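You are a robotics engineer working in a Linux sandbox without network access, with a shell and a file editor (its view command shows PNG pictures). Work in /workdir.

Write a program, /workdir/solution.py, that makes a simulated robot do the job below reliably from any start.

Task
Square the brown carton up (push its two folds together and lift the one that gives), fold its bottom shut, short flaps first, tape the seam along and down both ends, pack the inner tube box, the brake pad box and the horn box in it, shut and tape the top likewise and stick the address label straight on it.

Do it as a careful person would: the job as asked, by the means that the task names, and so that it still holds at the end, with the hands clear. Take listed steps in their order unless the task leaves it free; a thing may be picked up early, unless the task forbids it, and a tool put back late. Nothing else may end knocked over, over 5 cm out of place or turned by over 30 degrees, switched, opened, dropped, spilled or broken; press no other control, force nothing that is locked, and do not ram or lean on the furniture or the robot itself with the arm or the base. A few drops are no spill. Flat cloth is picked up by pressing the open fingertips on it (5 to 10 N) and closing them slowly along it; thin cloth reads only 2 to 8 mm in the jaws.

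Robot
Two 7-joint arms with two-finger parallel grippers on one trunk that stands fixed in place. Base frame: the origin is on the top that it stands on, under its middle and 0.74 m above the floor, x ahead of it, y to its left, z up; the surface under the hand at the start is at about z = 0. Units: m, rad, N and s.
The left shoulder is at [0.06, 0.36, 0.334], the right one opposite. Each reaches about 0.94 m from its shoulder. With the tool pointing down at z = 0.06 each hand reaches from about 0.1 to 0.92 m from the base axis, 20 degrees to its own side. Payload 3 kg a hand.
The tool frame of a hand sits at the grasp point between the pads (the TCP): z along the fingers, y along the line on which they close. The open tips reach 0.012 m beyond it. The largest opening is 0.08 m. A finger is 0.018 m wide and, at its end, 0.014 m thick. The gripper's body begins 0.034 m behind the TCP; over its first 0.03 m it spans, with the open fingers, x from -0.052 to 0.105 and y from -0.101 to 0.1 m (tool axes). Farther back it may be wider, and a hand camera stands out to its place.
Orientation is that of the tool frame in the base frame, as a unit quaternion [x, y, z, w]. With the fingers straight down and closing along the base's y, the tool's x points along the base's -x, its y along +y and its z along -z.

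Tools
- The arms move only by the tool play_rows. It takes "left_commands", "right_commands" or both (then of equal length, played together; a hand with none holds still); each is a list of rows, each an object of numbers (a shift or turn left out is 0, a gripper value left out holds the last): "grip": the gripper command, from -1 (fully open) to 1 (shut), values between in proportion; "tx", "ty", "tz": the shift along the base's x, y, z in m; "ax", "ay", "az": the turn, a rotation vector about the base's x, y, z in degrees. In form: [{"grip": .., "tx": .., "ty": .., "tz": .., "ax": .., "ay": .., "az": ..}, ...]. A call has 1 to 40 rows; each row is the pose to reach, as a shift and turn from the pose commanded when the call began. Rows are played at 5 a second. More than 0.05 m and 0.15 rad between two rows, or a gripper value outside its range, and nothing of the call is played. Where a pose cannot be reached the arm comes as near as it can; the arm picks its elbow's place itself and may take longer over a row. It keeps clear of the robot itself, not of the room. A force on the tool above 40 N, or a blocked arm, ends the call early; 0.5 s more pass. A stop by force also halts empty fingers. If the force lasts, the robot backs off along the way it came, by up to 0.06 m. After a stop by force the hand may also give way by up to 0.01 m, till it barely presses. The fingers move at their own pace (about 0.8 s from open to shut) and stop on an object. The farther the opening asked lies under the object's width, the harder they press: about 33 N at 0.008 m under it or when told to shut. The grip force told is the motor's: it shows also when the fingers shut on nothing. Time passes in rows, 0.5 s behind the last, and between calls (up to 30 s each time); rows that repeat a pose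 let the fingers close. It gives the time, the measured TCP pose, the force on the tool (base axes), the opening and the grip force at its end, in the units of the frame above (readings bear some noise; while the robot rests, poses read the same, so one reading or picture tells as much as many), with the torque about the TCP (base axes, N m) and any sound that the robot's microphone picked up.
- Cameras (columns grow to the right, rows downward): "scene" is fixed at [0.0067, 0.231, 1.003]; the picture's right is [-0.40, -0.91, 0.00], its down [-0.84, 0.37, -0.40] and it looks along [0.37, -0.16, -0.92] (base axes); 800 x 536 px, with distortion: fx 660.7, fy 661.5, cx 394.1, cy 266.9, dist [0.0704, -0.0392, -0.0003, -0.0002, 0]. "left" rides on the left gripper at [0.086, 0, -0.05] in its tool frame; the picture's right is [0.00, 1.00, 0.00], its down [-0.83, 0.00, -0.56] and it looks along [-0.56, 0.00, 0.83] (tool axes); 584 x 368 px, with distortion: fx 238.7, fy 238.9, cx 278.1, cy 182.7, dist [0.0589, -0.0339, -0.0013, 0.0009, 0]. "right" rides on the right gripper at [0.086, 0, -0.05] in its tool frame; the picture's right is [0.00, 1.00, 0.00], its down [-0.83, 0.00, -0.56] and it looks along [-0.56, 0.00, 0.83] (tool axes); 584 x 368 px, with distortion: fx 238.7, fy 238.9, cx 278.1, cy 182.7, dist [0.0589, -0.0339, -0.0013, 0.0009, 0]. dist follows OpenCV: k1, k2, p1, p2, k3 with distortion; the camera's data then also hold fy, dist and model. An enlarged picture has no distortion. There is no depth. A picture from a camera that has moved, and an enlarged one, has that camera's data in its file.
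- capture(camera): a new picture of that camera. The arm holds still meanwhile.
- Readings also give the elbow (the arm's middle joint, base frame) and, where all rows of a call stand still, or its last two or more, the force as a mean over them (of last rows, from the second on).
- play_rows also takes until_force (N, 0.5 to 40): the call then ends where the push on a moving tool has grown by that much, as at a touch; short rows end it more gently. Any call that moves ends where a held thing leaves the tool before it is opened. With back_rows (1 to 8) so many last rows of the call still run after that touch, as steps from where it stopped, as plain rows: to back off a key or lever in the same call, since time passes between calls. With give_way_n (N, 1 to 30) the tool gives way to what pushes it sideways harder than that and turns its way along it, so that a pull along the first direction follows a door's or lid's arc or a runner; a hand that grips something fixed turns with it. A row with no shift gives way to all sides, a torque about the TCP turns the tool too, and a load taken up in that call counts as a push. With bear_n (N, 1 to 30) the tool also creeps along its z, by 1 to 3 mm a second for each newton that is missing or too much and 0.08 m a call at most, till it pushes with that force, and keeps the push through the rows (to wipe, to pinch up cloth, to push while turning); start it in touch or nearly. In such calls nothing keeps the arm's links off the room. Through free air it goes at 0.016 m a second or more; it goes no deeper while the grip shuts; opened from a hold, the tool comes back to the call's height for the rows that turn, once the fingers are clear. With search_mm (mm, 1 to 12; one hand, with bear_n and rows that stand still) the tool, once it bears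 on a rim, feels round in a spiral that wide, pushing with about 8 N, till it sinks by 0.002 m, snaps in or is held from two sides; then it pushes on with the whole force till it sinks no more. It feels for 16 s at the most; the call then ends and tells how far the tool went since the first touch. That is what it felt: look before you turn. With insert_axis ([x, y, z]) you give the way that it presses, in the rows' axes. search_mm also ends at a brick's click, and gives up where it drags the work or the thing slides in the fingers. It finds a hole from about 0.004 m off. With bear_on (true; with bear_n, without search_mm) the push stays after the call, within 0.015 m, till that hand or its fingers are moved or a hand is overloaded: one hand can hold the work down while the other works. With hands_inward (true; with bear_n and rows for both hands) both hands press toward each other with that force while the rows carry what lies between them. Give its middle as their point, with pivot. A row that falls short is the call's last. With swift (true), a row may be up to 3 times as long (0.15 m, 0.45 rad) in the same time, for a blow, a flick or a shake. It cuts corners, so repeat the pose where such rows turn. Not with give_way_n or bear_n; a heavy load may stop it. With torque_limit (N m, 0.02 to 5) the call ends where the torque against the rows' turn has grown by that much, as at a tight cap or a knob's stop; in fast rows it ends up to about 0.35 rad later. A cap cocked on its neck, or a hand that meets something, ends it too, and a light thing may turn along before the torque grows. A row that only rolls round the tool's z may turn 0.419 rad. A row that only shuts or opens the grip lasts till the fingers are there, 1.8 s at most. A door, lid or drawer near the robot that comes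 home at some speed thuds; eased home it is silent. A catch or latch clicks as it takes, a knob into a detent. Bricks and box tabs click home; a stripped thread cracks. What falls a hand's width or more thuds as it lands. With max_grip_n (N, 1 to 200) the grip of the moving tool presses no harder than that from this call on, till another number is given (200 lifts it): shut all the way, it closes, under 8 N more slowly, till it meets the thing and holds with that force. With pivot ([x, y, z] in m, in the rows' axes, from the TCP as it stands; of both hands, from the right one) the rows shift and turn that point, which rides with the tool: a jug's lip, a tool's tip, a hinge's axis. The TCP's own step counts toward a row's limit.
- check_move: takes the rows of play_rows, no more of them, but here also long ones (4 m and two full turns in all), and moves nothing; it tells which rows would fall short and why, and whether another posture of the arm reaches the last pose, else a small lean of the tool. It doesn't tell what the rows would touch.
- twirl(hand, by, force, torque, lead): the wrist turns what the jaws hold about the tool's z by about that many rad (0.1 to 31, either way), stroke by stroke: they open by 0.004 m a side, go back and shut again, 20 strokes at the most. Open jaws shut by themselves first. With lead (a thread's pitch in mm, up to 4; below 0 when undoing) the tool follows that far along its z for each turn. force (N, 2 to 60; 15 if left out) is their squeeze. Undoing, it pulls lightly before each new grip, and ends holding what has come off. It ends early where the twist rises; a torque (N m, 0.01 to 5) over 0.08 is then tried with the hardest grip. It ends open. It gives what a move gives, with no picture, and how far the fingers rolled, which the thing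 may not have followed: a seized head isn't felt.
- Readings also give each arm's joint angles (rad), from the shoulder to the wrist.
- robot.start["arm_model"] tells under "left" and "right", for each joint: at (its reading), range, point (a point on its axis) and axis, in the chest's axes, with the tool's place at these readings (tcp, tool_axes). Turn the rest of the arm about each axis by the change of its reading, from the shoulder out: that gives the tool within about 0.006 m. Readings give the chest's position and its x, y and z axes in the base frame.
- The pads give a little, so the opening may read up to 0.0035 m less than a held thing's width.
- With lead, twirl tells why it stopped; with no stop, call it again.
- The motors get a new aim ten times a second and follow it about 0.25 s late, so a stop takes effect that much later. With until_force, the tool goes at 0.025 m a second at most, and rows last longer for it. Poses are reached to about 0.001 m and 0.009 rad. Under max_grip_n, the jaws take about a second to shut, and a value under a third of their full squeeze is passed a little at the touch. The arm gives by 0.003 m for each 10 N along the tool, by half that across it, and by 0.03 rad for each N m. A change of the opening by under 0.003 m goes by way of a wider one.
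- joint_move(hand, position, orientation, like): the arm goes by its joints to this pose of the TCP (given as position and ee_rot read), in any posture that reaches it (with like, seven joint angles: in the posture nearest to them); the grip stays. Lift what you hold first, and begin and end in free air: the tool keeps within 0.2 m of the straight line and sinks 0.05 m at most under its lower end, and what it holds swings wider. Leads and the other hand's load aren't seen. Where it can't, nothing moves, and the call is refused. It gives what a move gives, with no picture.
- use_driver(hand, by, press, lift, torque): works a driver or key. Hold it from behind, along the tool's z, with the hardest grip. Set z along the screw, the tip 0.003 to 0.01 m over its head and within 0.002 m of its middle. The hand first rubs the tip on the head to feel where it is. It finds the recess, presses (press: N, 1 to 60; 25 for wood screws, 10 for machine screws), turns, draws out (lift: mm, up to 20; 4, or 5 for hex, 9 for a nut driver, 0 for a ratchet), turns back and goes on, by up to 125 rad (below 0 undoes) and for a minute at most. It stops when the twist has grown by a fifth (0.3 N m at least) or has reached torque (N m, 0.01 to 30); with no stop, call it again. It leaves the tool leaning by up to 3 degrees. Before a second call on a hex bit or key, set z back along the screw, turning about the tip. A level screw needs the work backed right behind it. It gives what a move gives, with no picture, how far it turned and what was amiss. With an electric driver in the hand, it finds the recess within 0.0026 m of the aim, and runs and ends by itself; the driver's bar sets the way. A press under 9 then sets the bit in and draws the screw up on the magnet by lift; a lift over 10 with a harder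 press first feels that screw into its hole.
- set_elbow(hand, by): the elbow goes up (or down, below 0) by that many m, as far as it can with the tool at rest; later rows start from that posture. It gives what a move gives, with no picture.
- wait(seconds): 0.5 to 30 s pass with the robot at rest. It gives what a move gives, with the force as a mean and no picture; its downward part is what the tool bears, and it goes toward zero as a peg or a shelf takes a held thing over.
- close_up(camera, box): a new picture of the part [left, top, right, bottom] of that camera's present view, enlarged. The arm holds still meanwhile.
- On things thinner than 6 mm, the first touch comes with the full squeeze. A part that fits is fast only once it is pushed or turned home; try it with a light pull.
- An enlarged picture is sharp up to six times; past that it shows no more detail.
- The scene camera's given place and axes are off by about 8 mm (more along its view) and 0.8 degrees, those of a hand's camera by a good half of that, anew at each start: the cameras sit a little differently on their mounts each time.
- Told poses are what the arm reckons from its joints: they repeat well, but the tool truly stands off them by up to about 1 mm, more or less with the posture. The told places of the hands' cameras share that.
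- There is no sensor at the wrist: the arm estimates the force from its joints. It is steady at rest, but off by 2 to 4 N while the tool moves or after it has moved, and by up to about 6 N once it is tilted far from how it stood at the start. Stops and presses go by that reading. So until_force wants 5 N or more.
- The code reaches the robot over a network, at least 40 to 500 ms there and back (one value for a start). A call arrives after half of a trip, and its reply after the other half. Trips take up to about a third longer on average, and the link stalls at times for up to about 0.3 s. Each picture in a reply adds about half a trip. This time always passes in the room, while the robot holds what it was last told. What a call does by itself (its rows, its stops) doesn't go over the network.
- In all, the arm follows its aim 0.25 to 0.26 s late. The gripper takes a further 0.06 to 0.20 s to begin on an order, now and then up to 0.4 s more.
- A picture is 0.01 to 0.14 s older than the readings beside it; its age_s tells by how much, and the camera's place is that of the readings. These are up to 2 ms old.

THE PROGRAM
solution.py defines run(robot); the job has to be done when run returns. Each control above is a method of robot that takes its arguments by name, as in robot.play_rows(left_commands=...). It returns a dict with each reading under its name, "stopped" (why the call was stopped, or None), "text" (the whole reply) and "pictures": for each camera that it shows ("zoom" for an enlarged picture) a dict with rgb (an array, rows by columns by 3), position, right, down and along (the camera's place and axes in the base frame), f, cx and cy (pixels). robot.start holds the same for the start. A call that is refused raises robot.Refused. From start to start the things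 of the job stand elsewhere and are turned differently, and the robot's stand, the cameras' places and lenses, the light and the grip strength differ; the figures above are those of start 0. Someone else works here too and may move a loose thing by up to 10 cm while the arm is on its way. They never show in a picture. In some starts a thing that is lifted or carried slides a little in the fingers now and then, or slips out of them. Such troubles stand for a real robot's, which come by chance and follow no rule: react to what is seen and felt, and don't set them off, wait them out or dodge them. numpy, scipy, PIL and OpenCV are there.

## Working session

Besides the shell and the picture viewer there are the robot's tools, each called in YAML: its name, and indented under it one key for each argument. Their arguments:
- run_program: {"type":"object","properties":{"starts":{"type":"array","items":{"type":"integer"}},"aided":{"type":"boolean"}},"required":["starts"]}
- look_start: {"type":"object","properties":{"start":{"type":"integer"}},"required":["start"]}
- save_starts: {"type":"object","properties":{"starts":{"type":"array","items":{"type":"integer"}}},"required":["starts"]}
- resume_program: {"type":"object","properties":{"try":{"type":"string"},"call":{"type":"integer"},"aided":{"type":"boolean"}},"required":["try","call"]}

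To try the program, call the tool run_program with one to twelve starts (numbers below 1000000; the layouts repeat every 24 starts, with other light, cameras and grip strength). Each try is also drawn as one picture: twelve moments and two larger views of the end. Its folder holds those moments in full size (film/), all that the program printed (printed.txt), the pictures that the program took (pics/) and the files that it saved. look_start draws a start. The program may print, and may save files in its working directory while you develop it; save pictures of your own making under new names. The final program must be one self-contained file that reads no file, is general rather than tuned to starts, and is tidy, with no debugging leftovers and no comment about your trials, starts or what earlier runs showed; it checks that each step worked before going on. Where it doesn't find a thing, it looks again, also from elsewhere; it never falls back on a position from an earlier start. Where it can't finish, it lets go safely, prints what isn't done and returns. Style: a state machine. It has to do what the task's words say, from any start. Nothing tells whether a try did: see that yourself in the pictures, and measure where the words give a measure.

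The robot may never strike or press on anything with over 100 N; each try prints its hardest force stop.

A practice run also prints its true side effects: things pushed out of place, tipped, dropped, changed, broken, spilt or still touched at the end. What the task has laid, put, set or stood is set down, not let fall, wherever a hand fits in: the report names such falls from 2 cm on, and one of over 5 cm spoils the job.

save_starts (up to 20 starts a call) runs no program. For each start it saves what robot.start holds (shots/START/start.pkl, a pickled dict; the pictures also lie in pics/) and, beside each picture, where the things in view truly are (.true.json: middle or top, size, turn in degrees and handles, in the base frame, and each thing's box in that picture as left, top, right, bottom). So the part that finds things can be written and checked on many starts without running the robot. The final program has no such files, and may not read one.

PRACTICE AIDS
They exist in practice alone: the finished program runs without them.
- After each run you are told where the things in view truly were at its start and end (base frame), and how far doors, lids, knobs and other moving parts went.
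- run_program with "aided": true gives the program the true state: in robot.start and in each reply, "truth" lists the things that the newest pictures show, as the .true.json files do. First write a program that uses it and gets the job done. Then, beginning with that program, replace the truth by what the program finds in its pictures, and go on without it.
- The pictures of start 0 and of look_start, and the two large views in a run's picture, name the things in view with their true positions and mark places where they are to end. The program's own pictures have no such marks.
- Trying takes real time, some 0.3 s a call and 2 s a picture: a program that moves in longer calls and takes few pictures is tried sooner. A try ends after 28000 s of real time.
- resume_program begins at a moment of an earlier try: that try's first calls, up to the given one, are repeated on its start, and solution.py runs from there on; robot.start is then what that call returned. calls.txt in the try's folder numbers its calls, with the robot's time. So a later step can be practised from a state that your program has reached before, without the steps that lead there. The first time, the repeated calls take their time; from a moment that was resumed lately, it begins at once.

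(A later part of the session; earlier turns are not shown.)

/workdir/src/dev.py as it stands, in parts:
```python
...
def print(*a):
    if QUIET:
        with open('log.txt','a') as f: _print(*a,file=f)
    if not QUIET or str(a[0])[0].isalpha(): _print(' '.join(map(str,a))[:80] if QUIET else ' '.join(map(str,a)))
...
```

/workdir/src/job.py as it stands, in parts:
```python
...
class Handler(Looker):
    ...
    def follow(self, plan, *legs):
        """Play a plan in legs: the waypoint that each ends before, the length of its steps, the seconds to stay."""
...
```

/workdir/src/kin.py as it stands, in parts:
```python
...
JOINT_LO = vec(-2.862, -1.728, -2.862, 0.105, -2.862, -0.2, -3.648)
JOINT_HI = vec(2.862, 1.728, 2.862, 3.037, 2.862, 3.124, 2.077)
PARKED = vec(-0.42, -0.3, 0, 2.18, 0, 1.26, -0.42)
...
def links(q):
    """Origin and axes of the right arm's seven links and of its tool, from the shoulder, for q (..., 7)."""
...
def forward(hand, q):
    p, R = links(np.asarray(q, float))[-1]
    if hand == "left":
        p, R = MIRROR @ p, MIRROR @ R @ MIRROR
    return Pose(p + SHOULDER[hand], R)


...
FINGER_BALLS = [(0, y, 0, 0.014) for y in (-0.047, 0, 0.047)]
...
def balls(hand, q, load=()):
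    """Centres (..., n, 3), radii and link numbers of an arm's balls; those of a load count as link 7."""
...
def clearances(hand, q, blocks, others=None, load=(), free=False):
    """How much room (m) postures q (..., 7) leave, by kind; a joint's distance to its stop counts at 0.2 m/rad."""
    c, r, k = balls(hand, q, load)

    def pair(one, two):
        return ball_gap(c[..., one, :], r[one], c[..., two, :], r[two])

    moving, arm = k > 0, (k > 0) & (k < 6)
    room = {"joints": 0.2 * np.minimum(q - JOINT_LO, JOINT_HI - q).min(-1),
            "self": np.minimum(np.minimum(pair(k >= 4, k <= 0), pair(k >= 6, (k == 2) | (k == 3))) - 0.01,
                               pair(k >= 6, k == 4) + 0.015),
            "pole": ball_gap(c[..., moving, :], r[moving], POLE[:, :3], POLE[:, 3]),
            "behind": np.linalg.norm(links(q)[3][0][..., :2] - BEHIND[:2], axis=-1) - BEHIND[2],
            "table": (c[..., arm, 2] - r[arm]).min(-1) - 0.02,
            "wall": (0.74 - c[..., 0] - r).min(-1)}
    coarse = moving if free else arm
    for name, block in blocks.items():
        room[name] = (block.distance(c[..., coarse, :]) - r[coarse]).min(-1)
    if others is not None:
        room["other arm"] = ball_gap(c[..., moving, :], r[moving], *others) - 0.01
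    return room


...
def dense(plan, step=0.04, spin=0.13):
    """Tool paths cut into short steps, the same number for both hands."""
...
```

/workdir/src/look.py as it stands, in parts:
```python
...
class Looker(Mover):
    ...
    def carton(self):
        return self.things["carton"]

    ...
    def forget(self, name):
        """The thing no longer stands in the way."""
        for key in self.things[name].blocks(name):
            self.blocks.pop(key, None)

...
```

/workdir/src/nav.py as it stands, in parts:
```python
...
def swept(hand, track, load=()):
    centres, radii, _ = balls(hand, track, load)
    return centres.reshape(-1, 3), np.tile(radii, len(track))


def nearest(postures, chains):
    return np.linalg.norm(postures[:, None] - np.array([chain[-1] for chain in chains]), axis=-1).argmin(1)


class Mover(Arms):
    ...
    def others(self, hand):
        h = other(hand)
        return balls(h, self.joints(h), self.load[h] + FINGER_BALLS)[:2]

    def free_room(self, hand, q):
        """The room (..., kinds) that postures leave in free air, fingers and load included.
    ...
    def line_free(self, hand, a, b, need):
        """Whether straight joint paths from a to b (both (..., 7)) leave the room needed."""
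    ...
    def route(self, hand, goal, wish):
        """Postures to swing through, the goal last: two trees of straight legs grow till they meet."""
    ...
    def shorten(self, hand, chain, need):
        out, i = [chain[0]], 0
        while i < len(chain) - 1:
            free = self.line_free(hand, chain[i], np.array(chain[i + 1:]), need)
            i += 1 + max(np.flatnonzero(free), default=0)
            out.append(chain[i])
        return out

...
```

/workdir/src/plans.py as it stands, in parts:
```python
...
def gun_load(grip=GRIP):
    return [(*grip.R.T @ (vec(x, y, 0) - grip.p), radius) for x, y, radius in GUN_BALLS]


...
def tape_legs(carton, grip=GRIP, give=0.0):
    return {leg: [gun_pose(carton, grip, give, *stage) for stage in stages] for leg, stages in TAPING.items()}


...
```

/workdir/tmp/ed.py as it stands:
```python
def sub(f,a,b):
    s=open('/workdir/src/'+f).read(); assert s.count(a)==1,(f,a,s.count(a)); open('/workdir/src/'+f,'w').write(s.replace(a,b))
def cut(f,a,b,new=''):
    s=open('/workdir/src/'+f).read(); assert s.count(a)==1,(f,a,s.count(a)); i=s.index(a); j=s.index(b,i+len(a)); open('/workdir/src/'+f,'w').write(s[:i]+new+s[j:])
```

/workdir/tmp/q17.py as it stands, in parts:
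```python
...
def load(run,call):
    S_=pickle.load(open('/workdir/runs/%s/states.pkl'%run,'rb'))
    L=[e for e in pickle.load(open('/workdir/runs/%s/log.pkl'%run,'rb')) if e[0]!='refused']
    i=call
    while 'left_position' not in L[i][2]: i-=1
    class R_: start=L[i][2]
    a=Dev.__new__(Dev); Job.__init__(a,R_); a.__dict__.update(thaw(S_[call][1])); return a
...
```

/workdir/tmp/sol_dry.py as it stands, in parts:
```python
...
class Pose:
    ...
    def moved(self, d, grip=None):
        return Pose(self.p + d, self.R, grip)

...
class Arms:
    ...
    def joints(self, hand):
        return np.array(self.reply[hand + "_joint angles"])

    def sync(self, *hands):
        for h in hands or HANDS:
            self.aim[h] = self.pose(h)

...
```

```bash
cd /workdir && cat tmp/vf.py; cat > tmp/r1.py <<'E'
from q17 import *
import time
def at(run,scall,call):
    a=load(run,scall)
    L=[e for e in pickle.load(open('/workdir/runs/%s/log.pkl'%run,'rb')) if e[0]!='refused']
    a.reply=L[call][2]; a.sync(); return a
if __name__=='__main__':
  a=at('065_start5',655,688); a.forget('gun'); a.load['right']=gun_load(); a.busy={'right'}
  q=a.joints('left')
  names=list(clearances('left',q,a.blocks,a.others('left'),FINGER_BALLS,free=True))+['low','above']
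  print(dict(zip(names,np.round(1e3*a.free_room('left',q)))))
  for wish in (.028,.02,.015,.01):
    for k in range(3):
        t=time.time(); c=a.route('left',PARKED,wish); print(wish,c and [tuple(np.round(forward('left',x).p*100)) for x in c],round(time.time()-t,1))
E
cd tmp && python3 r1.py 2>&1 | sed 's/np.float64//g' | cut -c1-260
```

```text
# offline replay of recorded finds
import sys; sys.path.insert(0,'/workdir'); sys.path.insert(0,'/workdir/tmp')
import camlib, pickle, glob, os
for f in ('core','kin','nav','eye','things','look','plans','job','dev'): exec(compile(open('/workdir/src/%s.py'%f).read(),f,'exec'))
np.set_printoptions(precision=0,suppress=True,linewidth=200)
exec('def draw'+open('/workdir/tmp/vt.py').read().split('def draw')[1])
class Run:
    def __init__(s,d):
        d=glob.glob('/workdir/runs/%s*'%d)[0]; s.meta,s.finds,cams=pickle.load(open(d+'/views.pkl','rb')); s.cams=thaw(cams)
        s.files=[f for f in sorted(glob.glob(d+'/pics/*.png'),key=lambda f:int(os.path.basename(f).split('_')[0])) if '/000_' not in f and 'scene' not in f]
        s.files=s.files[len(s.files)-len(s.meta):]
    def view(s,i):
        h,x,r=s.meta[i]; pic=camlib.load(s.files[i]); v=View(pic,s.cams[h],x,r); v.rgb=pic['rgb']; return v
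    def each(s,name=None):
        for state,n,g,o,i,j,T,c in s.finds:
            if name in (None,n): yield state,n,thaw(g),[thaw(k) for k in o],[s.view(k) for k in range(i,j)],{k:t for k,t in T.items() if t.get('n',0)>=c-8}
{'joints': (154.0), 'self': (67.0), 'pole': (87.0), 'behind': (208.0), 'table': (251.0), 'wall': (432.0), 'carton': (86.0), 'leaflet': (271.0), 'feeder': (349.0), 'label': (359.0), 'other arm': (28.0), 'low': (192.0), 'above': (19.0)}
0.028 None 6.7
0.028 [((22.0), (-1.0), (26.0)), ((6.0), (30.0), (46.0)), ((57.0), (23.0), (48.0)), ((48.0), (55.0), (41.0))] 6.6
0.028 None 6.7
0.02 None 6.8
0.02 [((19.0), (-1.0), (32.0)), ((6.0), (0.0), (49.0)), ((48.0), (55.0), (41.0))] 3.3
0.02 [((5.0), (-9.0), (35.0)), ((-7.0), (-14.0), (49.0)), ((1.0), (-32.0), (59.0)), ((17.0), (-15.0), (95.0)), ((58.0), (37.0), (47.0)), ((48.0), (55.0), (41.0))] 5.6
0.015 [((27.0), (-5.0), (31.0)), ((26.0), (2.0), (41.0)), ((19.0), (16.0), (65.0)), ((48.0), (55.0), (41.0))] 5.3
0.015 [((6.0), (-14.0), (34.0)), ((1.0), (1.0), (110.0)), ((3.0), (-32.0), (81.0)), ((66.0), (14.0), (65.0)), ((48.0), (55.0), (41.0))] 3.9
0.015 [((16.0), (-2.0), (19.0)), ((19.0), (-1.0), (29.0)), ((5.0), (4.0), (56.0)), ((48.0), (55.0), (41.0))] 3.6
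0.01 [((15.0), (-2.0), (30.0)), ((1.0), (-14.0), (86.0)), ((15.0), (-32.0), (66.0)), ((21.0), (-24.0), (92.0)), ((66.0), (20.0), (50.0)), ((48.0), (55.0), (41.0))] 4.1
0.01 [((13.0), (-7.0), (28.0)), ((24.0), (20.0), (54.0)), ((48.0), (55.0), (41.0))] 3.6
0.01 [((13.0), (-1.0), (27.0)), ((-4.0), (-11.0), (69.0)), ((66.0), (10.0), (88.0)), ((58.0), (34.0), (63.0)), ((48.0), (55.0), (41.0))] 2.9
```

```bash
cd /workdir && cat > tmp/r2.py <<'E'
# left arm's way out during taping, in all runs given
import pickle,sys,numpy as np
np.set_printoptions(precision=0,suppress=True,linewidth=200)
for run in sys.argv[1:]:
    S=pickle.load(open('/workdir/runs/%s/states.pkl'%run,'rb'))
    L=[e for e in pickle.load(open('/workdir/runs/%s/log.pkl'%run,'rb')) if e[0]!='refused']
    ks=sorted(S)
    for k,k2 in zip(ks,ks[1:]+[len(L)]):
        if S[k][0]!='tape': continue
        s=''
        for i in range(k,k2):
            n,a,r=L[i]
            if n=='joint_move' and a['hand']=='left' and r['right_position'][1]>.1 and r['right_position'][2]<.33: s+=' %s'%(np.array(r['left_position'])*100)
        print(run,k,' '.join(s.replace('.]',']').replace('. ',' ').split()))
E
python3 tmp/r2.py $(ls runs | grep ^065) | cut -c1-220
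```

```text
065_start15 221 
065_start16 258 
065_start16 609 [ 29 -11 31] [14 -3 38] [43 4 55] [48 55 42]
065_start19 252 
065_start19 654 [ 5 0 54]
065_start19 733 [25 -4 28] [11 2 33] [19 1 52] [48 55 41]
065_start20 245 
065_start20 593 [25 -5 33] [28 1 41] [22 7 48] [41 11 52] [48 55 42]
065_start22 252 
065_start22 589 [ 22 -13 30] [28 -7 28] [17 5 36] [19 -2 57] [48 55 41]
065_start23 253 
065_start23 595 [27 -1 41] [29 46 50] [48 55 41]
065_start3 223 
065_start3 577 [24 -5 34] [25 2 41] [43 18 50] [48 55 42]
065_start31 266 
065_start31 596 [20 14 45] [48 55 42]
065_start35 301 
065_start35 724 
065_start35 835 
065_start35 964 
065_start35 1093 
065_start35 1220 [12 -9 42] [10 -4 66] [59 7 61] [48 55 41]
065_start41 209 
065_start41 592 [26 -6 30] [22 7 48] [48 55 41]
065_start5 266 
065_start5 655 [20 -9 31] [ 0 -12 37] [ -7 -26 53] [ 8 -28 71]
065_start5 791 
065_start5 917 
065_start5 1043 [17 3 40] [29 6 54] [48 55 42]
065_start6 250 
065_start6 603 [16 -4 24] [ 0 -4 67] [27 -4 63] [48 55 42]
```

```bash
cd /workdir && cat > tmp/r3.py <<'E'
from r1 import *
def cases():
    out=[]
    for run,sc in (('065_start5',655),('065_start5',791),('065_start19',654),('065_start35',724),('065_start35',835),('065_start22',589),('065_start20',593)):
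        L=[e for e in pickle.load(open('/workdir/runs/%s/log.pkl'%run,'rb')) if e[0]!='refused']
        i=next(i for i in range(sc,len(L)) if L[i][0]=='play_rows' and 'left_commands' in L[i][1] and L[i][2]['right_position'][1]>.1)
        a=at(run,sc,i); a.forget('gun'); a.load['right']=gun_load(); a.busy={'right'}; out.append((run,a))
    return out
if __name__=='__main__':
  for run,a in cases():
    q=a.joints('left'); print(run,a.carton.p*1e3,a.aim['left'].p*1e3,np.round(q,2).tolist(),a.aim['right'].p*1e3)
    names=list(clearances('left',q,a.blocks,a.others('left'),FINGER_BALLS,free=True))+['low','above']
    # straight cartesian retreats from the present posture
    c=a.carton; right=follow('right',a.joints('right')[None],dense({'right':[a.aim['right']]+tape_legs(c)['cross']})['right'])[:,0]
    sw=swept('right',right,gun_load())
    res=[]
    for d in itertools.product((0,-.05,-.1,-.15),(-.05,0,.05,.1,.15),(0,.05,.1,.2,.3)):
        path=dense({'left':[a.aim['left'],a.aim['left'].moved(d)]},.02)['left']
        tr=follow('left',q[None],path)[:,0]
        r=a.free_room('left',tr)[:,:-1].min(0); e=clearances('left',tr[-1],{},sw,FINGER_BALLS)['other arm']
        res.append((min(r.min(),e),d,names[r.argmin()],r.min(),e))
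    for x in sorted(res,reverse=True)[:3]: print('   %.0f %s %s %.0f end %.0f'%(1e3*x[0],x[1],x[2],1e3*x[3],1e3*x[4]))
E
cd tmp && python3 r3.py 2>&1 | sed 's/np.float64//g' | cut -c1-260
```

```text
065_start5 [252.  -0.  53.] [250. -58. 206.] [0.02, 0.18, 1.33, 2.37, -0.85, 1.14, -0.72] [253. 121. 293.]
   22 (-0.05, 0.15, 0.3) other arm 22 end 65
   12 (-0.1, 0.15, 0.3) pole 12 end 79
   9 (-0.1, 0.15, 0.1) other arm 9 end 16
065_start5 [251.  -0.  53.] [250. -59. 204.] [0.17, 0.12, 1.17, 2.37, -0.8, 1.1, -0.74] [252. 120. 293.]
   2 (-0.1, 0.15, 0.1) other arm 2 end 17
   -1 (-0.1, 0.15, 0.05) other arm 8 end -1
   -2 (-0.1, -0.05, 0) other arm 5 end -2
065_start19 [276.  -1.  53.] [272. -59. 205.] [0.05, 0.18, 1.26, 2.36, -0.88, 1.11, -0.76] [278. 119. 293.]
   6 (-0.1, 0.15, 0.1) other arm 6 end 12
   4 (-0.15, 0.15, 0.05) pole 4 end 52
   4 (-0.1, 0.15, 0.05) other arm 7 end 4
065_start35 [252.   1.  53.] [249. -58. 204.] [0.18, 0.12, 1.17, 2.38, -0.79, 1.1, -0.75] [249. 121. 293.]
   1 (-0.1, -0.05, 0) other arm 4 end 1
   0 (-0.1, 0.15, 0.1) other arm 0 end 13
   0 (-0.1, 0.15, 0.05) other arm 7 end 0
065_start35 [249.   1.  53.] [249. -58. 204.] [0.18, 0.12, 1.17, 2.38, -0.79, 1.1, -0.75] [249. 121. 293.]
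   0 (-0.1, 0.15, 0.1) other arm 0 end 13
   -2 (-0.1, 0.15, 0.05) other arm 7 end -2
   -3 (-0.15, -0.05, 0) pole -3 end 7
065_start22 [273.   0.  53.] [269. -58. 205.] [-0.01, 0.21, 1.33, 2.37, -0.91, 1.13, -0.74] [276. 120. 294.]
   19 (-0.1, 0.05, 0.1) other arm 20 end 19
   16 (-0.1, 0, 0.1) other arm 16 end 21
   3 (-0.1, -0.05, 0.1) other arm 6 end 3
065_start20 [277.   1.  53.] [274. -58. 206.] [0.04, 0.18, 1.27, 2.36, -0.89, 1.12, -0.76] [278. 122. 293.]
   28 (-0.05, 0.05, 0.3) behind 28 end 51
   25 (-0.05, 0.1, 0.3) behind 25 end 70
   23 (0, 0.1, 0.3) behind 23 end 66
```

```bash
cd /workdir && cat > tmp/r4.py <<'E'
from r3 import *
def route(self, hand, goal, wish, mode):
    start = self.joints(hand)
    need = np.minimum(wish, self.free_room(hand, np.array([start, goal])).min(0) - 0.003)
    if self.line_free(hand, start, goal, need): return [goal],0
    trees = [[[start]], [[goal]]]
    for i in range(80):
        grown, facing = trees[i % 2], trees[1 - i % 2]
        need = np.minimum(need, wish + 0.005 - i / 4000)
        N=400
        aims = start + (goal - start) * self.random.uniform(0, 1, (N, 1))
        aims = np.clip(aims + self.random.normal(0, 0.5 + i / 80, (N, 7)), JOINT_LO + 0.1, JOINT_HI - 0.1)
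        stems = [grown[k] for k in nearest(aims, grown)]
        roots = np.array([chain[-1] for chain in stems])
        f=self.random.uniform(0.1, 0.7, (N, 1)) if mode==0 else 0.8*self.random.uniform(0.2, 1, (N, 1))**2
        tips = roots + (aims - roots) * f
        ok=np.flatnonzero((self.free_room(hand, np.array([tips,(tips+roots)/2])) > need + 0.003).all((0,-1)))
        if mode==2: ok=ok[np.argsort(np.linalg.norm(tips[ok]-facing[0][0],axis=1))]
        ok=ok[:30]
        if not len(ok): continue
        ok=ok[self.line_free(hand, roots[ok], tips[ok], need)]
        new = [stems[k] + [tips[k]] for k in ok]
        if not new: continue
        grown += new
        mates = [facing[k] for k in nearest(tips[ok], facing)]
        met = self.line_free(hand, tips[ok], np.array([chain[-1] for chain in mates]), need)
        found = [self.shorten(hand, (new[k] + mates[k][::-1])[::-1 if i % 2 else 1], need) for k in np.flatnonzero(met)[:5]]
        if found: return min(found, key=lambda c: np.linalg.norm(np.diff(c, axis=0), axis=1).sum() + len(c))[1:],i
    return None,80
if __name__=='__main__':
  for run,a in cases()[:5]:
    for mode in (0,1,2):
        t=time.time(); s=''
        for k in range(3):
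            c,i=route(a,'left',PARKED,.028,mode); s+=' %d:%s'%(i,c and '%d/%.1f'%(len(c),np.linalg.norm(np.diff([a.joints('left')]+c,axis=0),axis=1).sum()))
        print(run,mode,s,'%.1f'%((time.time()-t)/3),flush=True)
E
cd tmp && timeout 570 python3 r4.py 2>&1 | sed 's/np.float64//g' | cut -c1-260
```

```text
Traceback (most recent call last):
  File "/workdir/tmp/r4.py", line 36, in <module>
    print(run,mode,s,'%.1f'%((time.time()-t)/3),flush=True)
    ~~~~~^^^^^^^^^^^^^^^^^^^^^^^^^^^^^^^^^^^^^^^^^^^^^^^^^^
TypeError: print() got an unexpected keyword argument 'flush'
```

```bash
cd /workdir/tmp && sed -i 's/,flush=True//' r4.py && timeout 570 python3 -u r4.py 2>&1 | sed 's/np.float64//g' | cut -c1-260
```

```text
065_start5 0  44:4/4.8 40:4/5.2 44:4/4.3 5.5
065_start5 1  40:5/5.9 38:6/6.3 45:5/5.8 6.3
065_start5 2  34:5/5.2 42:7/6.3 26:5/5.4 5.2
065_start5 0  26:4/4.2 48:5/6.1 57:4/6.0 5.2
065_start5 1  50:3/5.3 22:3/4.2 44:3/5.2 4.4
065_start5 2  52:3/4.1 44:4/5.0 56:4/6.3 5.1
065_start19 0  54:4/6.4 30:6/5.7 46:3/4.0 4.5
065_start19 1  43:6/6.7 28:4/4.9 29:5/6.7 3.9
065_start19 2  42:4/6.0 44:5/5.8 60:3/5.5 5.8
065_start35 0  26:4/4.2 48:5/6.5 44:4/5.1 4.0
065_start35 1  80:None 54:7/7.7 31:4/4.2 6.7
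065_start35 2  54:4/8.9 58:5/6.7 62:4/5.8 6.7
065_start35 0  26:4/4.2 48:5/6.5 44:4/5.1 3.9
065_start35 1  80:None 54:7/7.7 31:4/4.2 6.2
065_start35 2  54:4/8.9 58:5/6.7 62:4/5.8 7.4
```

```bash
cd /workdir && cat > tmp/p1.py <<'E'
from ed import *
cut('nav.py','''        for i in range(80):
            grown, facing''','''            found = [self.shorten(''','''        for i in range(120):
            grown, facing = trees[i % 2], trees[1 - i % 2]
            need = np.minimum(need, max(0.013, wish + 0.005 - i / 3000))
            aims = start + (goal - start) * self.random.uniform(0, 1, (400, 1))
            aims = np.clip(aims + self.random.normal(0, 0.5 + min(i / 80, 0.8), (400, 7)), JOINT_LO + 0.1, JOINT_HI - 0.1)
            stems = [grown[k] for k in nearest(aims, grown)]
            roots = np.array([chain[-1] for chain in stems])
            tips = roots + (aims - roots) * self.random.uniform(0.1, 0.7, (400, 1))
            good = np.flatnonzero((self.free_room(hand, np.array([tips, (roots + tips) / 2])) > need + 0.003).all((0, -1)))[:30]
            good = good[self.line_free(hand, roots[good], tips[good], need)]
            new = [stems[k] + [tips[k]] for k in good]
            if not new:
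                continue
            grown += new
            mates = [facing[k] for k in nearest(tips[good], facing)]
            met = self.line_free(hand, tips[good], np.array([chain[-1] for chain in mates]), need)
''')
sub('kin.py','''"wall": (0.74 - c[..., 0] - r).min(-1)}''','''"bounds": (np.minimum(0.74 - c[..., 0], 0.95 - c[..., 2]) - r).min(-1)}''')
E
cat tmp/ed.py; cd tmp && python3 p1.py; sed -n '/def route/,/def shorten/p' ../src/nav.py; cd ..; grep -n -A1 "tape:" runs/065_start35/log.txt | cut -c1-250 | head -24
```

```text
def sub(f,a,b):
    s=open('/workdir/src/'+f).read(); assert s.count(a)==1,(f,a,s.count(a)); open('/workdir/src/'+f,'w').write(s.replace(a,b))
def cut(f,a,b,new=''):
    s=open('/workdir/src/'+f).read(); assert s.count(a)==1,(f,a,s.count(a)); i=s.index(a); j=s.index(b,i+len(a)); open('/workdir/src/'+f,'w').write(s[:i]+new+s[j:])
    def route(self, hand, goal, wish):
        """Postures to swing through, the goal last: two trees of straight legs grow till they meet."""
        start = self.joints(hand)
        need = np.minimum(wish, self.free_room(hand, np.array([start, goal])).min(0) - 0.003)
        if self.line_free(hand, start, goal, need):
            return [goal]
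        trees = [[[start]], [[goal]]]
        for i in range(120):
            grown, facing = trees[i % 2], trees[1 - i % 2]
            need = np.minimum(need, max(0.013, wish + 0.005 - i / 3000))
            aims = start + (goal - start) * self.random.uniform(0, 1, (400, 1))
            aims = np.clip(aims + self.random.normal(0, 0.5 + min(i / 80, 0.8), (400, 7)), JOINT_LO + 0.1, JOINT_HI - 0.1)
            stems = [grown[k] for k in nearest(aims, grown)]
            roots = np.array([chain[-1] for chain in stems])
            tips = roots + (aims - roots) * self.random.uniform(0.1, 0.7, (400, 1))
            good = np.flatnonzero((self.free_room(hand, np.array([tips, (roots + tips) / 2])) > need + 0.003).all((0, -1)))[:30]
            good = good[self.line_free(hand, roots[good], tips[good], need)]
            new = [stems[k] + [tips[k]] for k in good]
            if not new:
                continue
            grown += new
            mates = [facing[k] for k in nearest(tips[good], facing)]
            met = self.line_free(hand, tips[good], np.array([chain[-1] for chain in mates]), need)
            found = [self.shorten(hand, (new[k] + mates[k][::-1])[::-1 if i % 2 else 1], need)
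                     for k in np.flatnonzero(met)[:5]]
            if found:
                return min(found, key=lambda c: np.linalg.norm(np.diff(c, axis=0), axis=1).sum() + len(c))[1:]
        return None

    def shorten(self, hand, chain, need):
15:301 tape: gun err(-1.4,-1.1,-0) m0.90 [#0 18] r-gun w22.0 hw20.8(x1.5 z-0.1 a0.0) hw20.8(x0.9 z-0.1 a-0.1) [#0 13 |r leaflet 13@29/41] hw20.7(x0.9 z0.1 a0.8) [#1 25] put[ 33. -33.]
16:351 check_tape: (273,6,4 a88 m0.00) err(0.9,0.8,0.9,-0.1 a0) fl[90 90 90 90]/[90 90 90 90]
17-365 lay_down: [#1 25] (274,1,0 a88 m0.00) err(1.5,1.1,0.8,0.2 a0) fl[90 90 90 90]/[90 90 90 90] [#8 1 apart 202 arms 150 |l behind 8@23/24 |r leaflet 1@3/24] (292,1,-1 a88 m0.92) err(0.6,0.4,0.3,-0.2 a-0)
--
29:724 tape: gun err(-1.8,-0.1,-0) m0.91 [#0 18] r-gun w22.0 hw20.8(x1.0 z-0.0 a-0.2) hw20.7(x1.3 z0.5 a-0.2) [#0 1 |r leaflet 1@31/41]
30:tape: stopped (right hand): the force on the tool passed its limit at 40 N (the readings are from after the stop); the commanded pose is now the measured one
31- (253,1,1 a87 m0.90) err(1.5,0.7,0.7,0.3 a-0) fl[90 92 90 49]/[89 48 89 48] put[ 33. -33.]
--
33:835 tape: gun err(-1.1,0.1,0) m0.92 [#0 18] r-gun w22.0 hw20.8(x1.6 z-0.2 a0.2) hw20.7(x1.1 z0.3 a-0.1) [#0 6 |r leaflet 6@31/41] hw20.5(x2.0 z-0.1 a0.4)
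34:tape: the left arm finds no way
35- (250,1,0 a87 m0.00) err(1.5,1.0,0.7,0.2 a-0) fl[90 90 90 90]/[90 90 90 90] put[ 33. -33.]
--
37:964 tape: gun err(-0.6,-0.4,-0) m0.90 [#0 18] r-gun w22.0 hw20.8(x0.8 z-0.3 a-0.1) hw20.7(x0.6 z0.5 a-0.2) [#0 7 |r leaflet 7@31/41] hw20.4(x1.1 z0.0 a0.3)
38:tape: the left arm finds no way
39- (250,1,-0 a87 m0.00) err(1.4,0.6,0.7,0.1 a-0) fl[90 90 90 90]/[90 90 90 90] put[ 33. -33.]
--
41:1093 tape: gun err(-0.6,-0.5,-0) m0.90 [#0 18] r-gun w22.0 hw20.7(x1.7 z-0.5 a0.0) hw20.5(x0.7 z0.2 a-0.2) [#0 5 |r leaflet 5@31/41] hw20.5(x1.2 z0.7 a0.1)
42:tape: the left arm finds no way
43- (250,0,0 a87 m0.00) err(1.5,1.1,0.7,0.1 a-0) fl[90 90 90 90]/[90 90 90 90] put[ 33. -33.]
--
45:1220 tape: gun err(-1.5,-0.5,-0) m0.90 [#0 18] r-gun w22.0 hw21.0(x1.6 z0.3 a0.0) hw20.8(x1.4 z0.4 a0.5) [#0 6 |r leaflet 6@31/41] hw20.5(x1.2 z0.5 a-0.3) [#1 25] put[ 29. -23.]
46:1272 check_tape: (251,0,-0 a88 m0.00) err(1.6,0.2,0.7,0.1 a0) fl[90 90 90 90]/[90 90 90 90]
47-1290 label: label err(-0.8,-0.7,0) m0.89 [#0 15] [#2 10 apart 13 arms 17 |l joints 12@14/18 |r joints 10@0/18] stuck m0.84 err[2. 1. 2.] true(4,39,-1 y-89 t0)
```

```bash
cd /workdir && python3 tmp/lr.py 065_start35 0 744 754 left,right gun | cut -c1-290; sed -n 28,32p runs/065_start35/log.txt | cut -c1-400
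```

```text
745 joint l[250 -58 120] z[ 49 29 -82] F[-3 0 13] w80.0 r[ 538 -198 474] z[ -4 60 -80] F[ 0 -1 -6] w22.0 C[251 1 52] 0.9 [90 90 90 90] gun[ 577 -205 474] y-33.0 t31
746 joint l[250 -58 121] z[ 49 29 -82] F[-2 1 6] w80.0 r[ 447 -359 401] z[-9 95 29] F[ 3 0 -8] w22.0 C[251 1 52] 0.9 [90 88 90 89] gun[ 488 -358 387] y3.0 t98 stopped (right hand): the force on the tool passed its limit at 40 N (the readin
747 play_ l[250 -58 121] z[ 49 29 -82] F[-2 0 6] w80.0 r[ 447 -359 401] z[-10 95 29] F[ 2 -0 -8] w22.0 C[251 1 52] 0.9 [90 88 90 89] gun[ 488 -357 387] y3.0 t98
748 play_ l[250 -58 288] z[ 49 29 -82] F[-0 -2 -1] w80.0 r[ 446 -358 490] z[-10 95 29] F[ 0 -2 -7] w22.0 C[251 1 52] 0.9 [89 48 89 48] gun[ 489 -359 474] y0.0 t96
749 joint l[298 79 372] z[ -1 -3 -100] F[-0 -1 0] w80.0 r[ 447 -358 490] z[-10 95 29] F[ 0 -1 -7] w22.0 C[251 1 52] 0.9 [89 48 89 48] gun[ 489 -359 474] y0.0 t96
750 wait l[298 79 372] z[ -1 -3 -100] F[-0 -1 -0] w80.0 r[ 447 -359 490] z[-10 95 29] F[ 0 -1 -7] w22.0 C[251 1 52] 0.9 [89 48 89 48] gun[ 489 -359 474] y0.0 t96
752 joint l[337 -30 371] z[ -3 2 -100] F[ 0 -1 -0] w80.0 r[ 447 -359 490] z[-10 95 29] F[-0 -1 -6] w22.0 C[251 1 52] 0.9 [89 48 89 48] gun[ 489 -359 474] y0.0 t96
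753 wait l[337 -30 371] z[ -3 1 -100] F[ 0 -1 -1] w80.0 r[ 447 -359 490] z[-10 95 29] F[-0 -1 -6] w22.0 C[251 1 52] 0.9 [89 48 89 48] gun[ 489 -359 474] y0.0 t96
667 fold_long: [#0 25] (251,1,0 a88 m0.95) err(0.5,0.6,0.7,-0.0 a0) fl[ 63 -61 58 -61]/[ 67 -61 66 -60] [#0 25] [#0 5 |l pole 5@2/19] (252,1,1 a87 m0.00) err(0.6,-0.5,0.7,-0.2 a-0) fl[90 90 90 90]/[90 90 90 90]
724 tape: gun err(-1.8,-0.1,-0) m0.91 [#0 18] r-gun w22.0 hw20.8(x1.0 z-0.0 a-0.2) hw20.7(x1.3 z0.5 a-0.2) [#0 1 |r leaflet 1@31/41]
tape: stopped (right hand): the force on the tool passed its limit at 40 N (the readings are from after the stop); the commanded pose is now the measured one
 (253,1,1 a87 m0.90) err(1.5,0.7,0.7,0.3 a-0) fl[90 92 90 49]/[89 48 89 48] put[ 33. -33.]
761 fold_long: [#0 25] (273,1,0 a88 m0.88) err(1.8,0.6,0.7,0.1 a0) fl[92 92 91 50]/[89 47 89 48] [#0 25] (250,1,0 a88 m0.87) err(1.2,0.5,0.7,0.3 a0) fl[92 92 90 49]/[89 47 89 48] [#0 25] [#0 5 |l pole 5@2/19] (249,1,0 a87 m0.00) err(0.7,0.1,0.7,-0.0 a-0) fl[90 90 90 90]/[90 90 90 90]
```

```bash
cd /workdir && cat > tmp/r5.py <<'E'
from r1 import *
np.set_printoptions(precision=2,suppress=True,linewidth=200)
run='065_start35'
LL=pickle.load(open('/workdir/runs/%s/log.pkl'%run,'rb')); n=-1
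for e in LL:
    if e[0]!='refused': n+=1
    if 740<=n<=746 and e[0] in('joint_move','refused'): print(n,e[0],e[1].get('hand'),np.array(e[1].get('like',[])),np.array(e[2].get('right_joint angles',[])),np.array(e[1]['position']),e[2].get('clock'))
L=[e for e in LL if e[0]!='refused']
a=at(run,724,745); a.forget('gun'); a.load['right']=gun_load()
q0=a.joints('right'); q1=np.array(L[746][1]['like']); qs=np.array(L[746][2]['right_joint angles'])
names=list(clearances('right',q0,a.blocks,a.others('right'),FINGER_BALLS,free=True))+['low','above']
for t in np.linspace(0,1,11):
    q=q0+(q1-q0)*t; r=a.free_room('right',q); print('%.1f'%t,forward('right',q).p,names[r[:-1].argmin()],'%.0f'%(1e3*r[:-1].min()),'%.2f'%np.abs(q-qs).max())
r=a.free_room('right',qs); print(dict(zip(names,np.round(1e3*r).tolist())))
print(L[746][2]['text'][:700])
E
cd tmp && python3 r5.py; ls ../runs/065_start35/pics | wc -l
```

```text
745 joint_move right [ 1.71  0.77 -2.07  1.98  1.23  1.92  0.18] [ 1.72  0.76 -2.07  1.98  1.21  1.9   0.18] [ 0.54 -0.2   0.47] 1647.3
746 joint_move right [ 1.13 -0.34 -1.76  2.46  1.19  2.08 -0.03] [ 0.83  0.71 -1.55  2.33  1.51  2.82 -0.29] [ 0.42 -0.39  0.42] 1649.8
0.0 [ 0.54 -0.2   0.47] bounds 44 0.92
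0.1 [ 0.54 -0.24  0.46] bounds 52 0.90
0.2 [ 0.53 -0.27  0.44] bounds 65 0.89
0.3 [ 0.53 -0.3   0.43] bounds 81 0.87
0.4 [ 0.52 -0.32  0.41] bounds 95 0.85
0.5 [ 0.5  -0.34  0.41] self 96 0.83
0.6 [ 0.49 -0.36  0.4 ] self 95 0.82
0.7 [ 0.47 -0.37  0.4 ] self 94 0.80
0.8 [ 0.46 -0.38  0.4 ] self 93 0.83
0.9 [ 0.44 -0.39  0.41] self 91 0.94
1.0 [ 0.42 -0.39  0.42] self 90 1.05
{'joints': 80.0, 'self': -9.0, 'pole': 262.0, 'behind': 330.0, 'table': 263.0, 'bounds': 158.0, 'carton': 291.0, 'leaflet': 126.0, 'feeder': 709.0, 'label': 728.0, 'other arm': 78.0, 'low': 228.0, 'above': 23.0}
clock: 1649.8
left_position: [0.2503, -0.0583, 0.1212]
left_ee_rot: [0.921, 0.248, 0.289, -0.079]
left_wrist_force: [-1.9, 0.7, 6.1]
left_moment: [0.02, -0.27, -0.01]
left_width: 0.08
left_grip_force: 0.0
left_joint angles: [0.208, 0.543, 1.134, 2.337, -1.18, 1.241, -0.461]
left_elbow: [0.2341, 0.247, 0.5872]
right_position: [0.447, -0.3591, 0.4013]
right_ee_rot: [0.184, 0.566, 0.736, -0.322]
right_wrist_force: [2.6, 0.1, -7.9]
right_moment: [0.12, 0.41, 0.12]
right_width: 0.022
right_grip_force: 30.7
right_joint angles: [0.833, 0.71, -1.55, 2.328, 1.506, 2.824, -0.295]
right_elbow: [0.2608, -0.2621, 0.572]
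the right forearm leant on something, up to 23 N
chest position: [0.0, 0.0001, 0.3337
450
```

```bash
cd /workdir && cat > tmp/r6.py <<'E'
from vf import *
np.set_printoptions(precision=2,suppress=True,linewidth=220)
D=[]
for d in sorted(glob.glob('/workdir/runs/06*')):
    try: LL=pickle.load(open(d+'/log.pkl','rb'))
    except Exception: continue
    last=None
    for n,k,r in LL:
        if n=='joint_move' and 'like' in k:
            h=k['hand']; D.append((d[-11:],h,np.array(k['like']),np.array(r[h+'_joint angles']),np.array(last[h+'_joint angles']),r['stopped']))
        if 'left_position' in r: last=r
pickle.dump(D,open('/workdir/tmp/jm.pkl','wb'))
dev=np.array([np.linalg.norm(balls(h,a)[0]-balls(h,b)[0],axis=1).max() for _,h,a,b,*_ in D])
print(len(D),[(t,int((dev>t).sum())) for t in (.01,.02,.035,.06,.1)])
for i in np.argsort(-dev)[:26]:
    run,h,a,b,c,st=D[i]; print(run[-7:],h[0],'%.0f'%(1e3*dev[i]),a,b,'elb',links(a)[3][0],links(b)[3][0],'S' if st else '')
E
cd tmp && python3 r6.py
```

```text
9667 [(0.01, 2463), (0.02, 1007), (0.035, 114), (0.06, 75), (0.1, 48)]
_start2 l 504 [-1.18  1.36  2.58  2.42  0.26  0.32  0.24] [-0.29 -0.93  0.27  2.33  2.02  1.89 -0.32] elb [ 0.15 -0.25  0.14] [-0.19  0.08  0.25] 
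start18 l 460 [-0.68  1.29  2.43  2.38 -0.65  0.68 -0.01] [ 0.53 -0.86  0.29  2.3   1.37  1.33 -1.3 ] elb [ 0.26 -0.14  0.15] [-0.17 -0.08  0.27] 
start19 l 424 [-0.62  1.34  2.33  1.76 -0.74  1.71 -0.39] [-0.33 -0.35  0.62  1.75  0.82  1.78 -1.55] elb [ 0.28 -0.12  0.13] [-0.03  0.06  0.32] 
_start6 l 381 [-1.18  1.41  2.31  1.81  0.01  0.01  0.75] [-0.43 -0.17  0.12  1.74  2.29  1.25  0.09] elb [ 0.17 -0.26  0.11] [ 0.03 -0.    0.33] 
_start4 l 378 [-1.32  1.25  2.19  1.8  -0.39  1.47 -2.5 ] [-0.84 -0.23  0.57  1.73  0.98  1.86 -3.47] elb [ 0.14 -0.26  0.14] [0.03 0.03 0.32] 
_start6 l 368 [ 0.49 -1.17 -0.1   1.64  0.08  1.45  0.06] [-1.48 -0.72 -0.32  1.52  1.69  2.45 -0.62] elb [-0.22 -0.13  0.2 ] [-0.04  0.15  0.29] 
_start8 r 327 [-1.24 -1.15  1.25  2.81  1.02  1.46 -0.53] [-0.7  -0.14  0.63  2.18  0.24  2.13 -0.28] elb [-0.02  0.29  0.15] [0.05 0.02 0.32] S
start35 l 326 [-0.32  1.34  2.49  2.18 -0.08  0.18 -0.83] [-1.53  0.74  2.79  2.05  1.66  0.99 -1.77] elb [ 0.29 -0.04  0.14] [ 0.03 -0.15  0.29] 
_start2 l 324 [-0.45  0.56  1.77  2.68 -0.56  0.58 -0.83] [ 0.64 -0.25  0.37  2.53  1.87  1.25 -0.14] elb [0.17 0.   0.28] [-0.02  0.02  0.33] S
start19 l 317 [-0.9   1.37  2.59  2.82 -1.31  0.62 -0.97] [ 1.23 -0.87 -0.02  2.48 -2.29 -0.51  0.38] elb [ 0.22 -0.21  0.13] [-0.06 -0.18  0.27] 
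_start6 l 313 [-0.84  1.05  2.68  2.64  0.    0.06 -2.22] [ 1.1  -0.99  0.28  2.49  1.61  0.86 -3.22] elb [ 0.19 -0.15  0.22] [-0.12 -0.19  0.24] 
start35 r 310 [ 1.13 -0.34 -1.76  2.46  1.19  2.08 -0.03] [ 0.83  0.71 -1.55  2.33  1.51  2.82 -0.29] elb [ 0.02 -0.14  0.29] [0.2  0.1  0.24] S
start13 r 260 [-1.37  1.36  1.46  2.28  0.3   2.08 -0.83] [-1.06  0.52  1.11  2.21  0.45  2.38 -1.56] elb [ 0.14 -0.29  0.06] [ 0.16 -0.13  0.26] 
_start1 l 256 [-2.23 -1.44  0.41  1.57  0.55  1.93  0.98] [-1.37 -0.87  0.78  1.59 -0.25  1.8   1.67] elb [0.21 0.22 0.12] [0.02 0.21 0.25] 
_start6 l 254 [ 1.08 -1.25 -0.25  2.29  0.86  0.55  0.75] [ 0.13 -1.06 -0.13  2.22  1.58  1.28  0.49] elb [-0.11 -0.25  0.17] [-0.23 -0.04  0.22] 
start18 l 254 [ 1.26 -1.19 -0.36  2.3  -0.35  0.94  0.81] [ 0.33 -1.02 -0.02  2.27  0.64  1.05  0.08] elb [-0.05 -0.26  0.19] [-0.21 -0.07  0.24] 
_start5 l 253 [-1.29  1.47  2.25  2.36 -0.33  0.6   1.12] [-1.92  0.87  2.46  2.3   0.92  0.84  0.26] elb [ 0.15 -0.28  0.08] [-0.02 -0.21  0.25] 
start13 l 250 [ 0.47 -1.07  0.14  1.98 -0.07  1.03 -0.04] [ 1.52 -1.   -0.02  1.91 -0.99  1.44  0.54] elb [-0.22 -0.1   0.22] [-0.01 -0.22  0.24] 
start21 r 244 [ 0.52 -1.36  0.75  1.26  0.77  1.03 -0.21] [ 0.98 -0.47  1.58  1.25 -0.94  1.09  0.53] elb [-0.29 -0.1   0.12] [-0.15 -0.07  0.28] 
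_start8 l 241 [-0.82  0.83  2.26  1.57 -1.21  0.38 -1.06] [ 0.9  -0.33 -0.08  1.59  1.02  0.29 -2.5 ] elb [ 0.18 -0.1   0.25] [-0.01 -0.02  0.33] 
start10 l 231 [ 0.63 -0.92  0.21  1.84  0.16  0.72  0.42] [ 1.72 -0.85 -0.07  1.76 -1.01  1.04  1.08] elb [-0.17 -0.11  0.26] [ 0.03 -0.18  0.27] 
_start1 l 223 [ 0.91 -1.05  0.25  2.61 -0.61  0.16  1.1 ] [ 1.04 -0.71  0.5   2.15  2.2  -0.57 -1.61] elb [-0.16 -0.17  0.23] [-0.11 -0.11  0.29] 
_start2 l 223 [ 0.34 -1.22  0.53  2.28  0.37  1.05  0.56] [ 1.11 -0.93  0.24  2.27 -0.45  1.09  1.17] elb [-0.27 -0.05  0.18] [-0.11 -0.18  0.25] 
start41 r 220 [-1.22  1.28  2.58  2.29 -0.01  0.65  1.51] [-1.96  0.94  2.81  2.22  0.95  0.96  0.87] elb [ 0.14 -0.25  0.16] [-0.05 -0.21  0.25] 
start18 l 210 [ 1.58 -1.42 -0.52  2.78  0.96  1.96 -0.93] [ 0.96 -1.15 -0.27  2.71  1.07  2.48 -1.25] elb [ 0.04 -0.3   0.12] [-0.13 -0.22  0.2 ] 
_start5 l 207 [ 0.3  -1.02  0.51  2.26  0.15  0.87  0.69] [ 1.14 -0.8   0.09  2.22 -0.69  1.03  1.29] elb [-0.23 -0.03  0.23] [-0.08 -0.15  0.28] 
```

```bash
cd /workdir && cat > tmp/r7.py <<'E'
from vf import *
np.set_printoptions(precision=2,suppress=True,linewidth=220)
D=pickle.load(open('/workdir/tmp/jm.pkl','rb'))
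dev=np.array([np.linalg.norm(balls(h,a)[0]-balls(h,b)[0],axis=1).max() for _,h,a,b,*_ in D])
A=np.array([d[2] for d in D]); C=np.array([d[4] for d in D])
t=np.linspace(0,1,25)[:,None,None]; Q=C+(A-C)*t; tcp=links(Q)[-1][0]
F={'stray':np.linalg.norm(tcp-tcp[0]-(tcp[-1]-tcp[0])*t,axis=-1).max(0),'sink':np.minimum(tcp[0,:,2],tcp[-1,:,2])-tcp[...,2].min(0),'dq':np.abs(A-C).max(1),'dqn':np.linalg.norm(A-C,axis=1)}
for j in range(7): F['q%d'%(j+1)]=A[:,j]; F['|q%d|'%(j+1)]=np.abs(A[:,j]); F['dq%d'%(j+1)]=np.abs(A-C)[:,j]
Lk=links(A)
for n,k in (('el',3),('wr',4),('tcp',6)):
    for j in range(3): F[n+'xyz'[j]]=Lk[k][0][:,j]
F['elr']=np.linalg.norm(Lk[3][0][:,:2],axis=1)
for n,v in clearances('right',A,{}).items(): F['end '+n]=v
R=[clearances('right',q,{}) for q in Q[::3]]
for n in R[0]: F['way '+n]=np.min([r[n] for r in R],0)
y=dev>.045; pickle.dump((F,dev),open('/workdir/tmp/jf.pkl','wb'))
def best(m):
    out=[]
    for n,v in F.items():
        o=np.argsort(v[m]); yy=y[m][o]; c=np.cumsum(yy); k=np.arange(1,len(yy)+1); T=c[-1]; N=len(yy)
        g=c**2/k+(T-c)**2/np.maximum(N-k,1); i=g[:-1].argmax(); out.append((g[i],n,v[m][o][i],c[i],k[i],T-c[i],N-k[i]))
    return sorted(out,reverse=True)
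def tree(m,d=0):
    if y[m].sum()<4 or d>3 or y[m].mean()>.6: return
    b=best(m); g,n,v,c,k,c2,k2=b[0]; print('  '*d+'%s<=%.3f %d/%d else %d/%d'%(n,v,c,k,c2,k2),[x[1] for x in b[1:4]])
    tree(m&(F[n]<=v),d+1); tree(m&(F[n]>v),d+1)
tree(np.ones(len(y),bool))
import PIL.Image as I, PIL.ImageDraw as W
im=I.new('RGB',(1200,600),'white'); d=W.Draw(im)
for off,(a,b,s) in enumerate((('elx','ely',800),('q2','q1',100))):
  for big in (0,1):
    for i in np.flatnonzero(y==big):
        u,v=300+600*off+F[a][i]*s,300-F[b][i]*s; r=3 if big else 1; d.ellipse((u-r,v-r,u+r,v+r),fill='red' if big else (150,150,255) if dev[i]<.025 else 'orange')
im.save('/workdir/tmp/m.png')
E
cd tmp && python3 r7.py
```

```text
tcpz<=0.225 24/9109 else 62/558 ['wrx', 'q2', '|q2|']
  q2<=-1.591 5/7 else 19/9102 ['|q2|', 'ely', '|q7|']
    stray<=0.202 18/9101 else 1/1 ['ely', 'q1', 'way table']
      ely<=-0.323 1/1 else 17/9100 ['q1', 'way table', 'q3']
  elz<=0.218 40/53 else 22/505 ['elr', '|q2|', 'end table']
    elz<=0.263 21/89 else 1/416 ['elr', 'q2', '|q2|']
      dq2<=0.335 0/47 else 21/42 ['dq6', 'dq1', 'stray']
```

View /workdir/tmp/m.png

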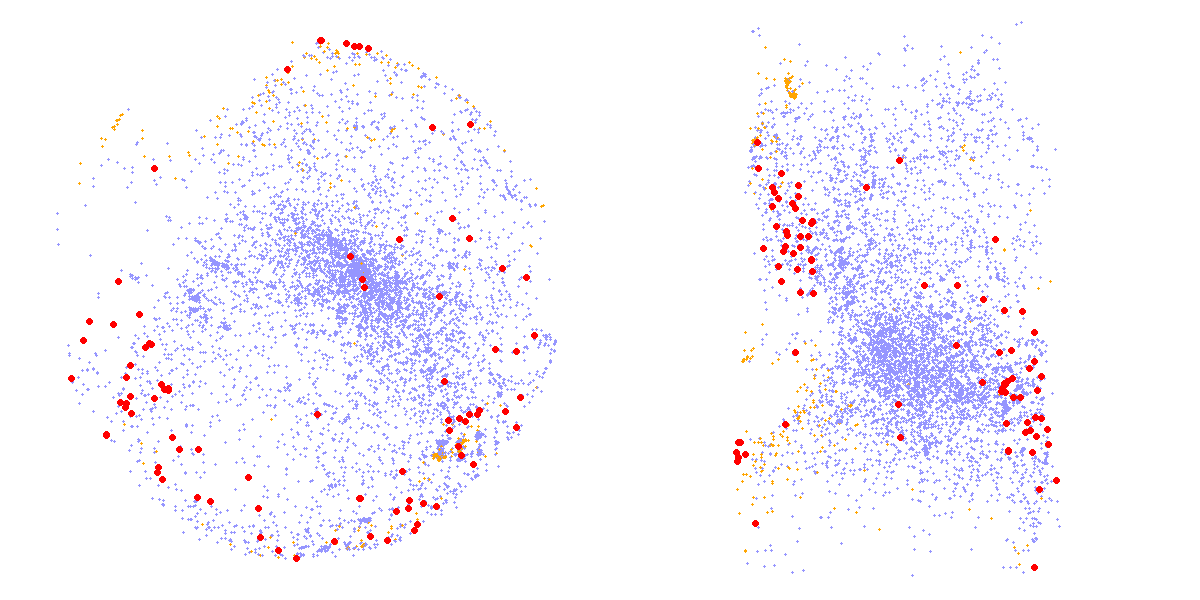

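```bash
cd /workdir && cat > tmp/r8.py <<'E'
import pickle,numpy as np
np.set_printoptions(precision=2,suppress=True,linewidth=220)
F,dev=pickle.load(open('/workdir/tmp/jf.pkl','rb')); D=pickle.load(open('/workdir/tmp/jm.pkl','rb')); y=dev>.045
v=F['elz']-F['tcpz']; e=[-1,-.2,-.1,-.05,-.02,0,.01,.02,.03,.05,.1,.2,2]
for a,b in zip(e,e[1:]): m=(v>a)&(v<=b); print(a,b,y[m].sum(),m.sum())
print('honoured with low elbow:')
for i in np.flatnonzero(~y&(v<0))[:14]: print(' v%.2f elz%.2f dq%.2f'%(v[i],F['elz'][i],F['dq'][i]),D[i][2])
print('others:')
for i in np.flatnonzero(y&(v>.03)): print(D[i][0][-7:],'%.0f stray %.2f sink %.2f self %.0f pole %.0f jl %.0f'%(1e3*dev[i],F['stray'][i],F['sink'][i],1e3*F['way self'][i],1e3*F['way pole'][i],1e3*F['end joints'][i]),D[i][2],'S' if D[i][5] else '')
E
cd tmp && python3 r8.py
```

```text
-1 -0.2 18 69
-0.2 -0.1 17 103
-0.1 -0.05 21 97
-0.05 -0.02 11 68
-0.02 0 3 40
0 0.01 2 40
0.01 0.02 0 30
0.02 0.03 1 37
0.03 0.05 0 229
0.05 0.1 1 631
0.1 0.2 6 2107
0.2 2 6 6216
honoured with low elbow:
 v-0.05 elz0.31 dq3.02 [-0.9   0.39  2.13  1.57 -0.62  1.14 -1.92]
 v-0.01 elz0.29 dq0.76 [-0.23 -0.72  0.06  2.22  0.76  1.15  0.  ]
 v-0.16 elz0.26 dq0.38 [-0.11 -0.93  0.07  2.23  1.14  1.09  0.22]
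 v-0.30 elz0.21 dq0.41 [-0.   -1.14  0.09  2.25  1.52  1.03  0.43]
 v-0.13 elz0.30 dq1.14 [ 0.45 -0.65  0.51  1.96  1.14  0.78  0.26]
 v-0.14 elz0.31 dq1.04 [-0.07 -0.4   0.74  1.61  0.6   0.84 -0.18]
 v-0.17 elz0.31 dq0.68 [-0.58  0.08  1.37  1.43 -0.11  0.33  0.13]
 v-0.13 elz0.31 dq0.57 [ 0.04  0.3   1.72  1.54  0.07  0.38 -0.2 ]
 v-0.33 elz0.31 dq0.81 [ 0.19  0.04  0.88  0.91 -0.28  0.9  -0.77]
 v-0.05 elz0.30 dq0.99 [-0.1  -0.65  0.23  1.89 -0.07  1.42 -0.52]
 v-0.05 elz0.27 dq1.60 [-0.86  0.81  2.54  1.69 -0.69  2.1  -0.68]
 v-0.06 elz0.31 dq1.42 [ 0.42 -0.57  0.45  2.05  0.75  0.63  1.  ]
 v-0.17 elz0.28 dq0.26 [ 0.67 -0.74  0.44  2.03  0.8   0.59  0.97]
 v-0.06 elz0.32 dq1.32 [-0.69  0.03  1.32  1.19  0.38  1.66 -0.58]
others:
_start1 50 stray 0.08 sink 0.02 self 25 pole 58 jl 18 [-1.52 -1.64  1.11  2.95  1.12  1.75 -3.53] 
_start2 324 stray 0.30 sink 0.06 self 56 pole 43 jl 71 [-0.45  0.56  1.77  2.68 -0.56  0.58 -0.83] S
start13 68 stray 0.01 sink 0.00 self 77 pole 249 jl 252 [ 1.39 -0.01 -1.18  1.78  0.1   1.49 -0.03] 
_start7 69 stray 0.06 sink 0.00 self 18 pole 248 jl 14 [-2.68  1.34  2.62  2.97 -0.6   1.69 -0.41] 
_start7 50 stray 0.11 sink 0.03 self 16 pole 82 jl 17 [-1.61 -1.62  1.07  2.95  0.87  1.52 -3.44] 
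_start7 67 stray 0.00 sink 0.00 self 21 pole 37 jl 11 [-1.43 -1.61  1.08  2.98  1.08  1.72 -3.47] 
_start8 327 stray 0.08 sink 0.00 self 59 pole 49 jl 46 [-1.24 -1.15  1.25  2.81  1.02  1.46 -0.53] S
start23 46 stray 0.00 sink 0.00 self 36 pole 231 jl 107 [-1.37  0.    1.69  2.5  -0.31  1.52 -1.18] 
_start3 49 stray 0.13 sink 0.00 self 25 pole 40 jl 23 [-1.57 -1.61  1.12  2.92  1.13  1.74 -3.47] 
start31 54 stray 0.06 sink 0.00 self 17 pole 248 jl 14 [-2.67  1.34  2.61  2.97 -0.61  1.69 -0.41] 
start31 52 stray 0.02 sink 0.00 self 23 pole 38 jl 11 [-1.43 -1.59  1.08  2.98  1.07  1.7  -3.47] 
start35 310 stray 0.06 sink 0.02 self 80 pole 146 jl 115 [ 1.13 -0.34 -1.76  2.46  1.19  2.08 -0.03] S
start41 49 stray 0.06 sink 0.01 self 49 pole 116 jl 157 [-1.04 -0.01  1.69  2.25 -1.08  0.97 -0.74] 
```

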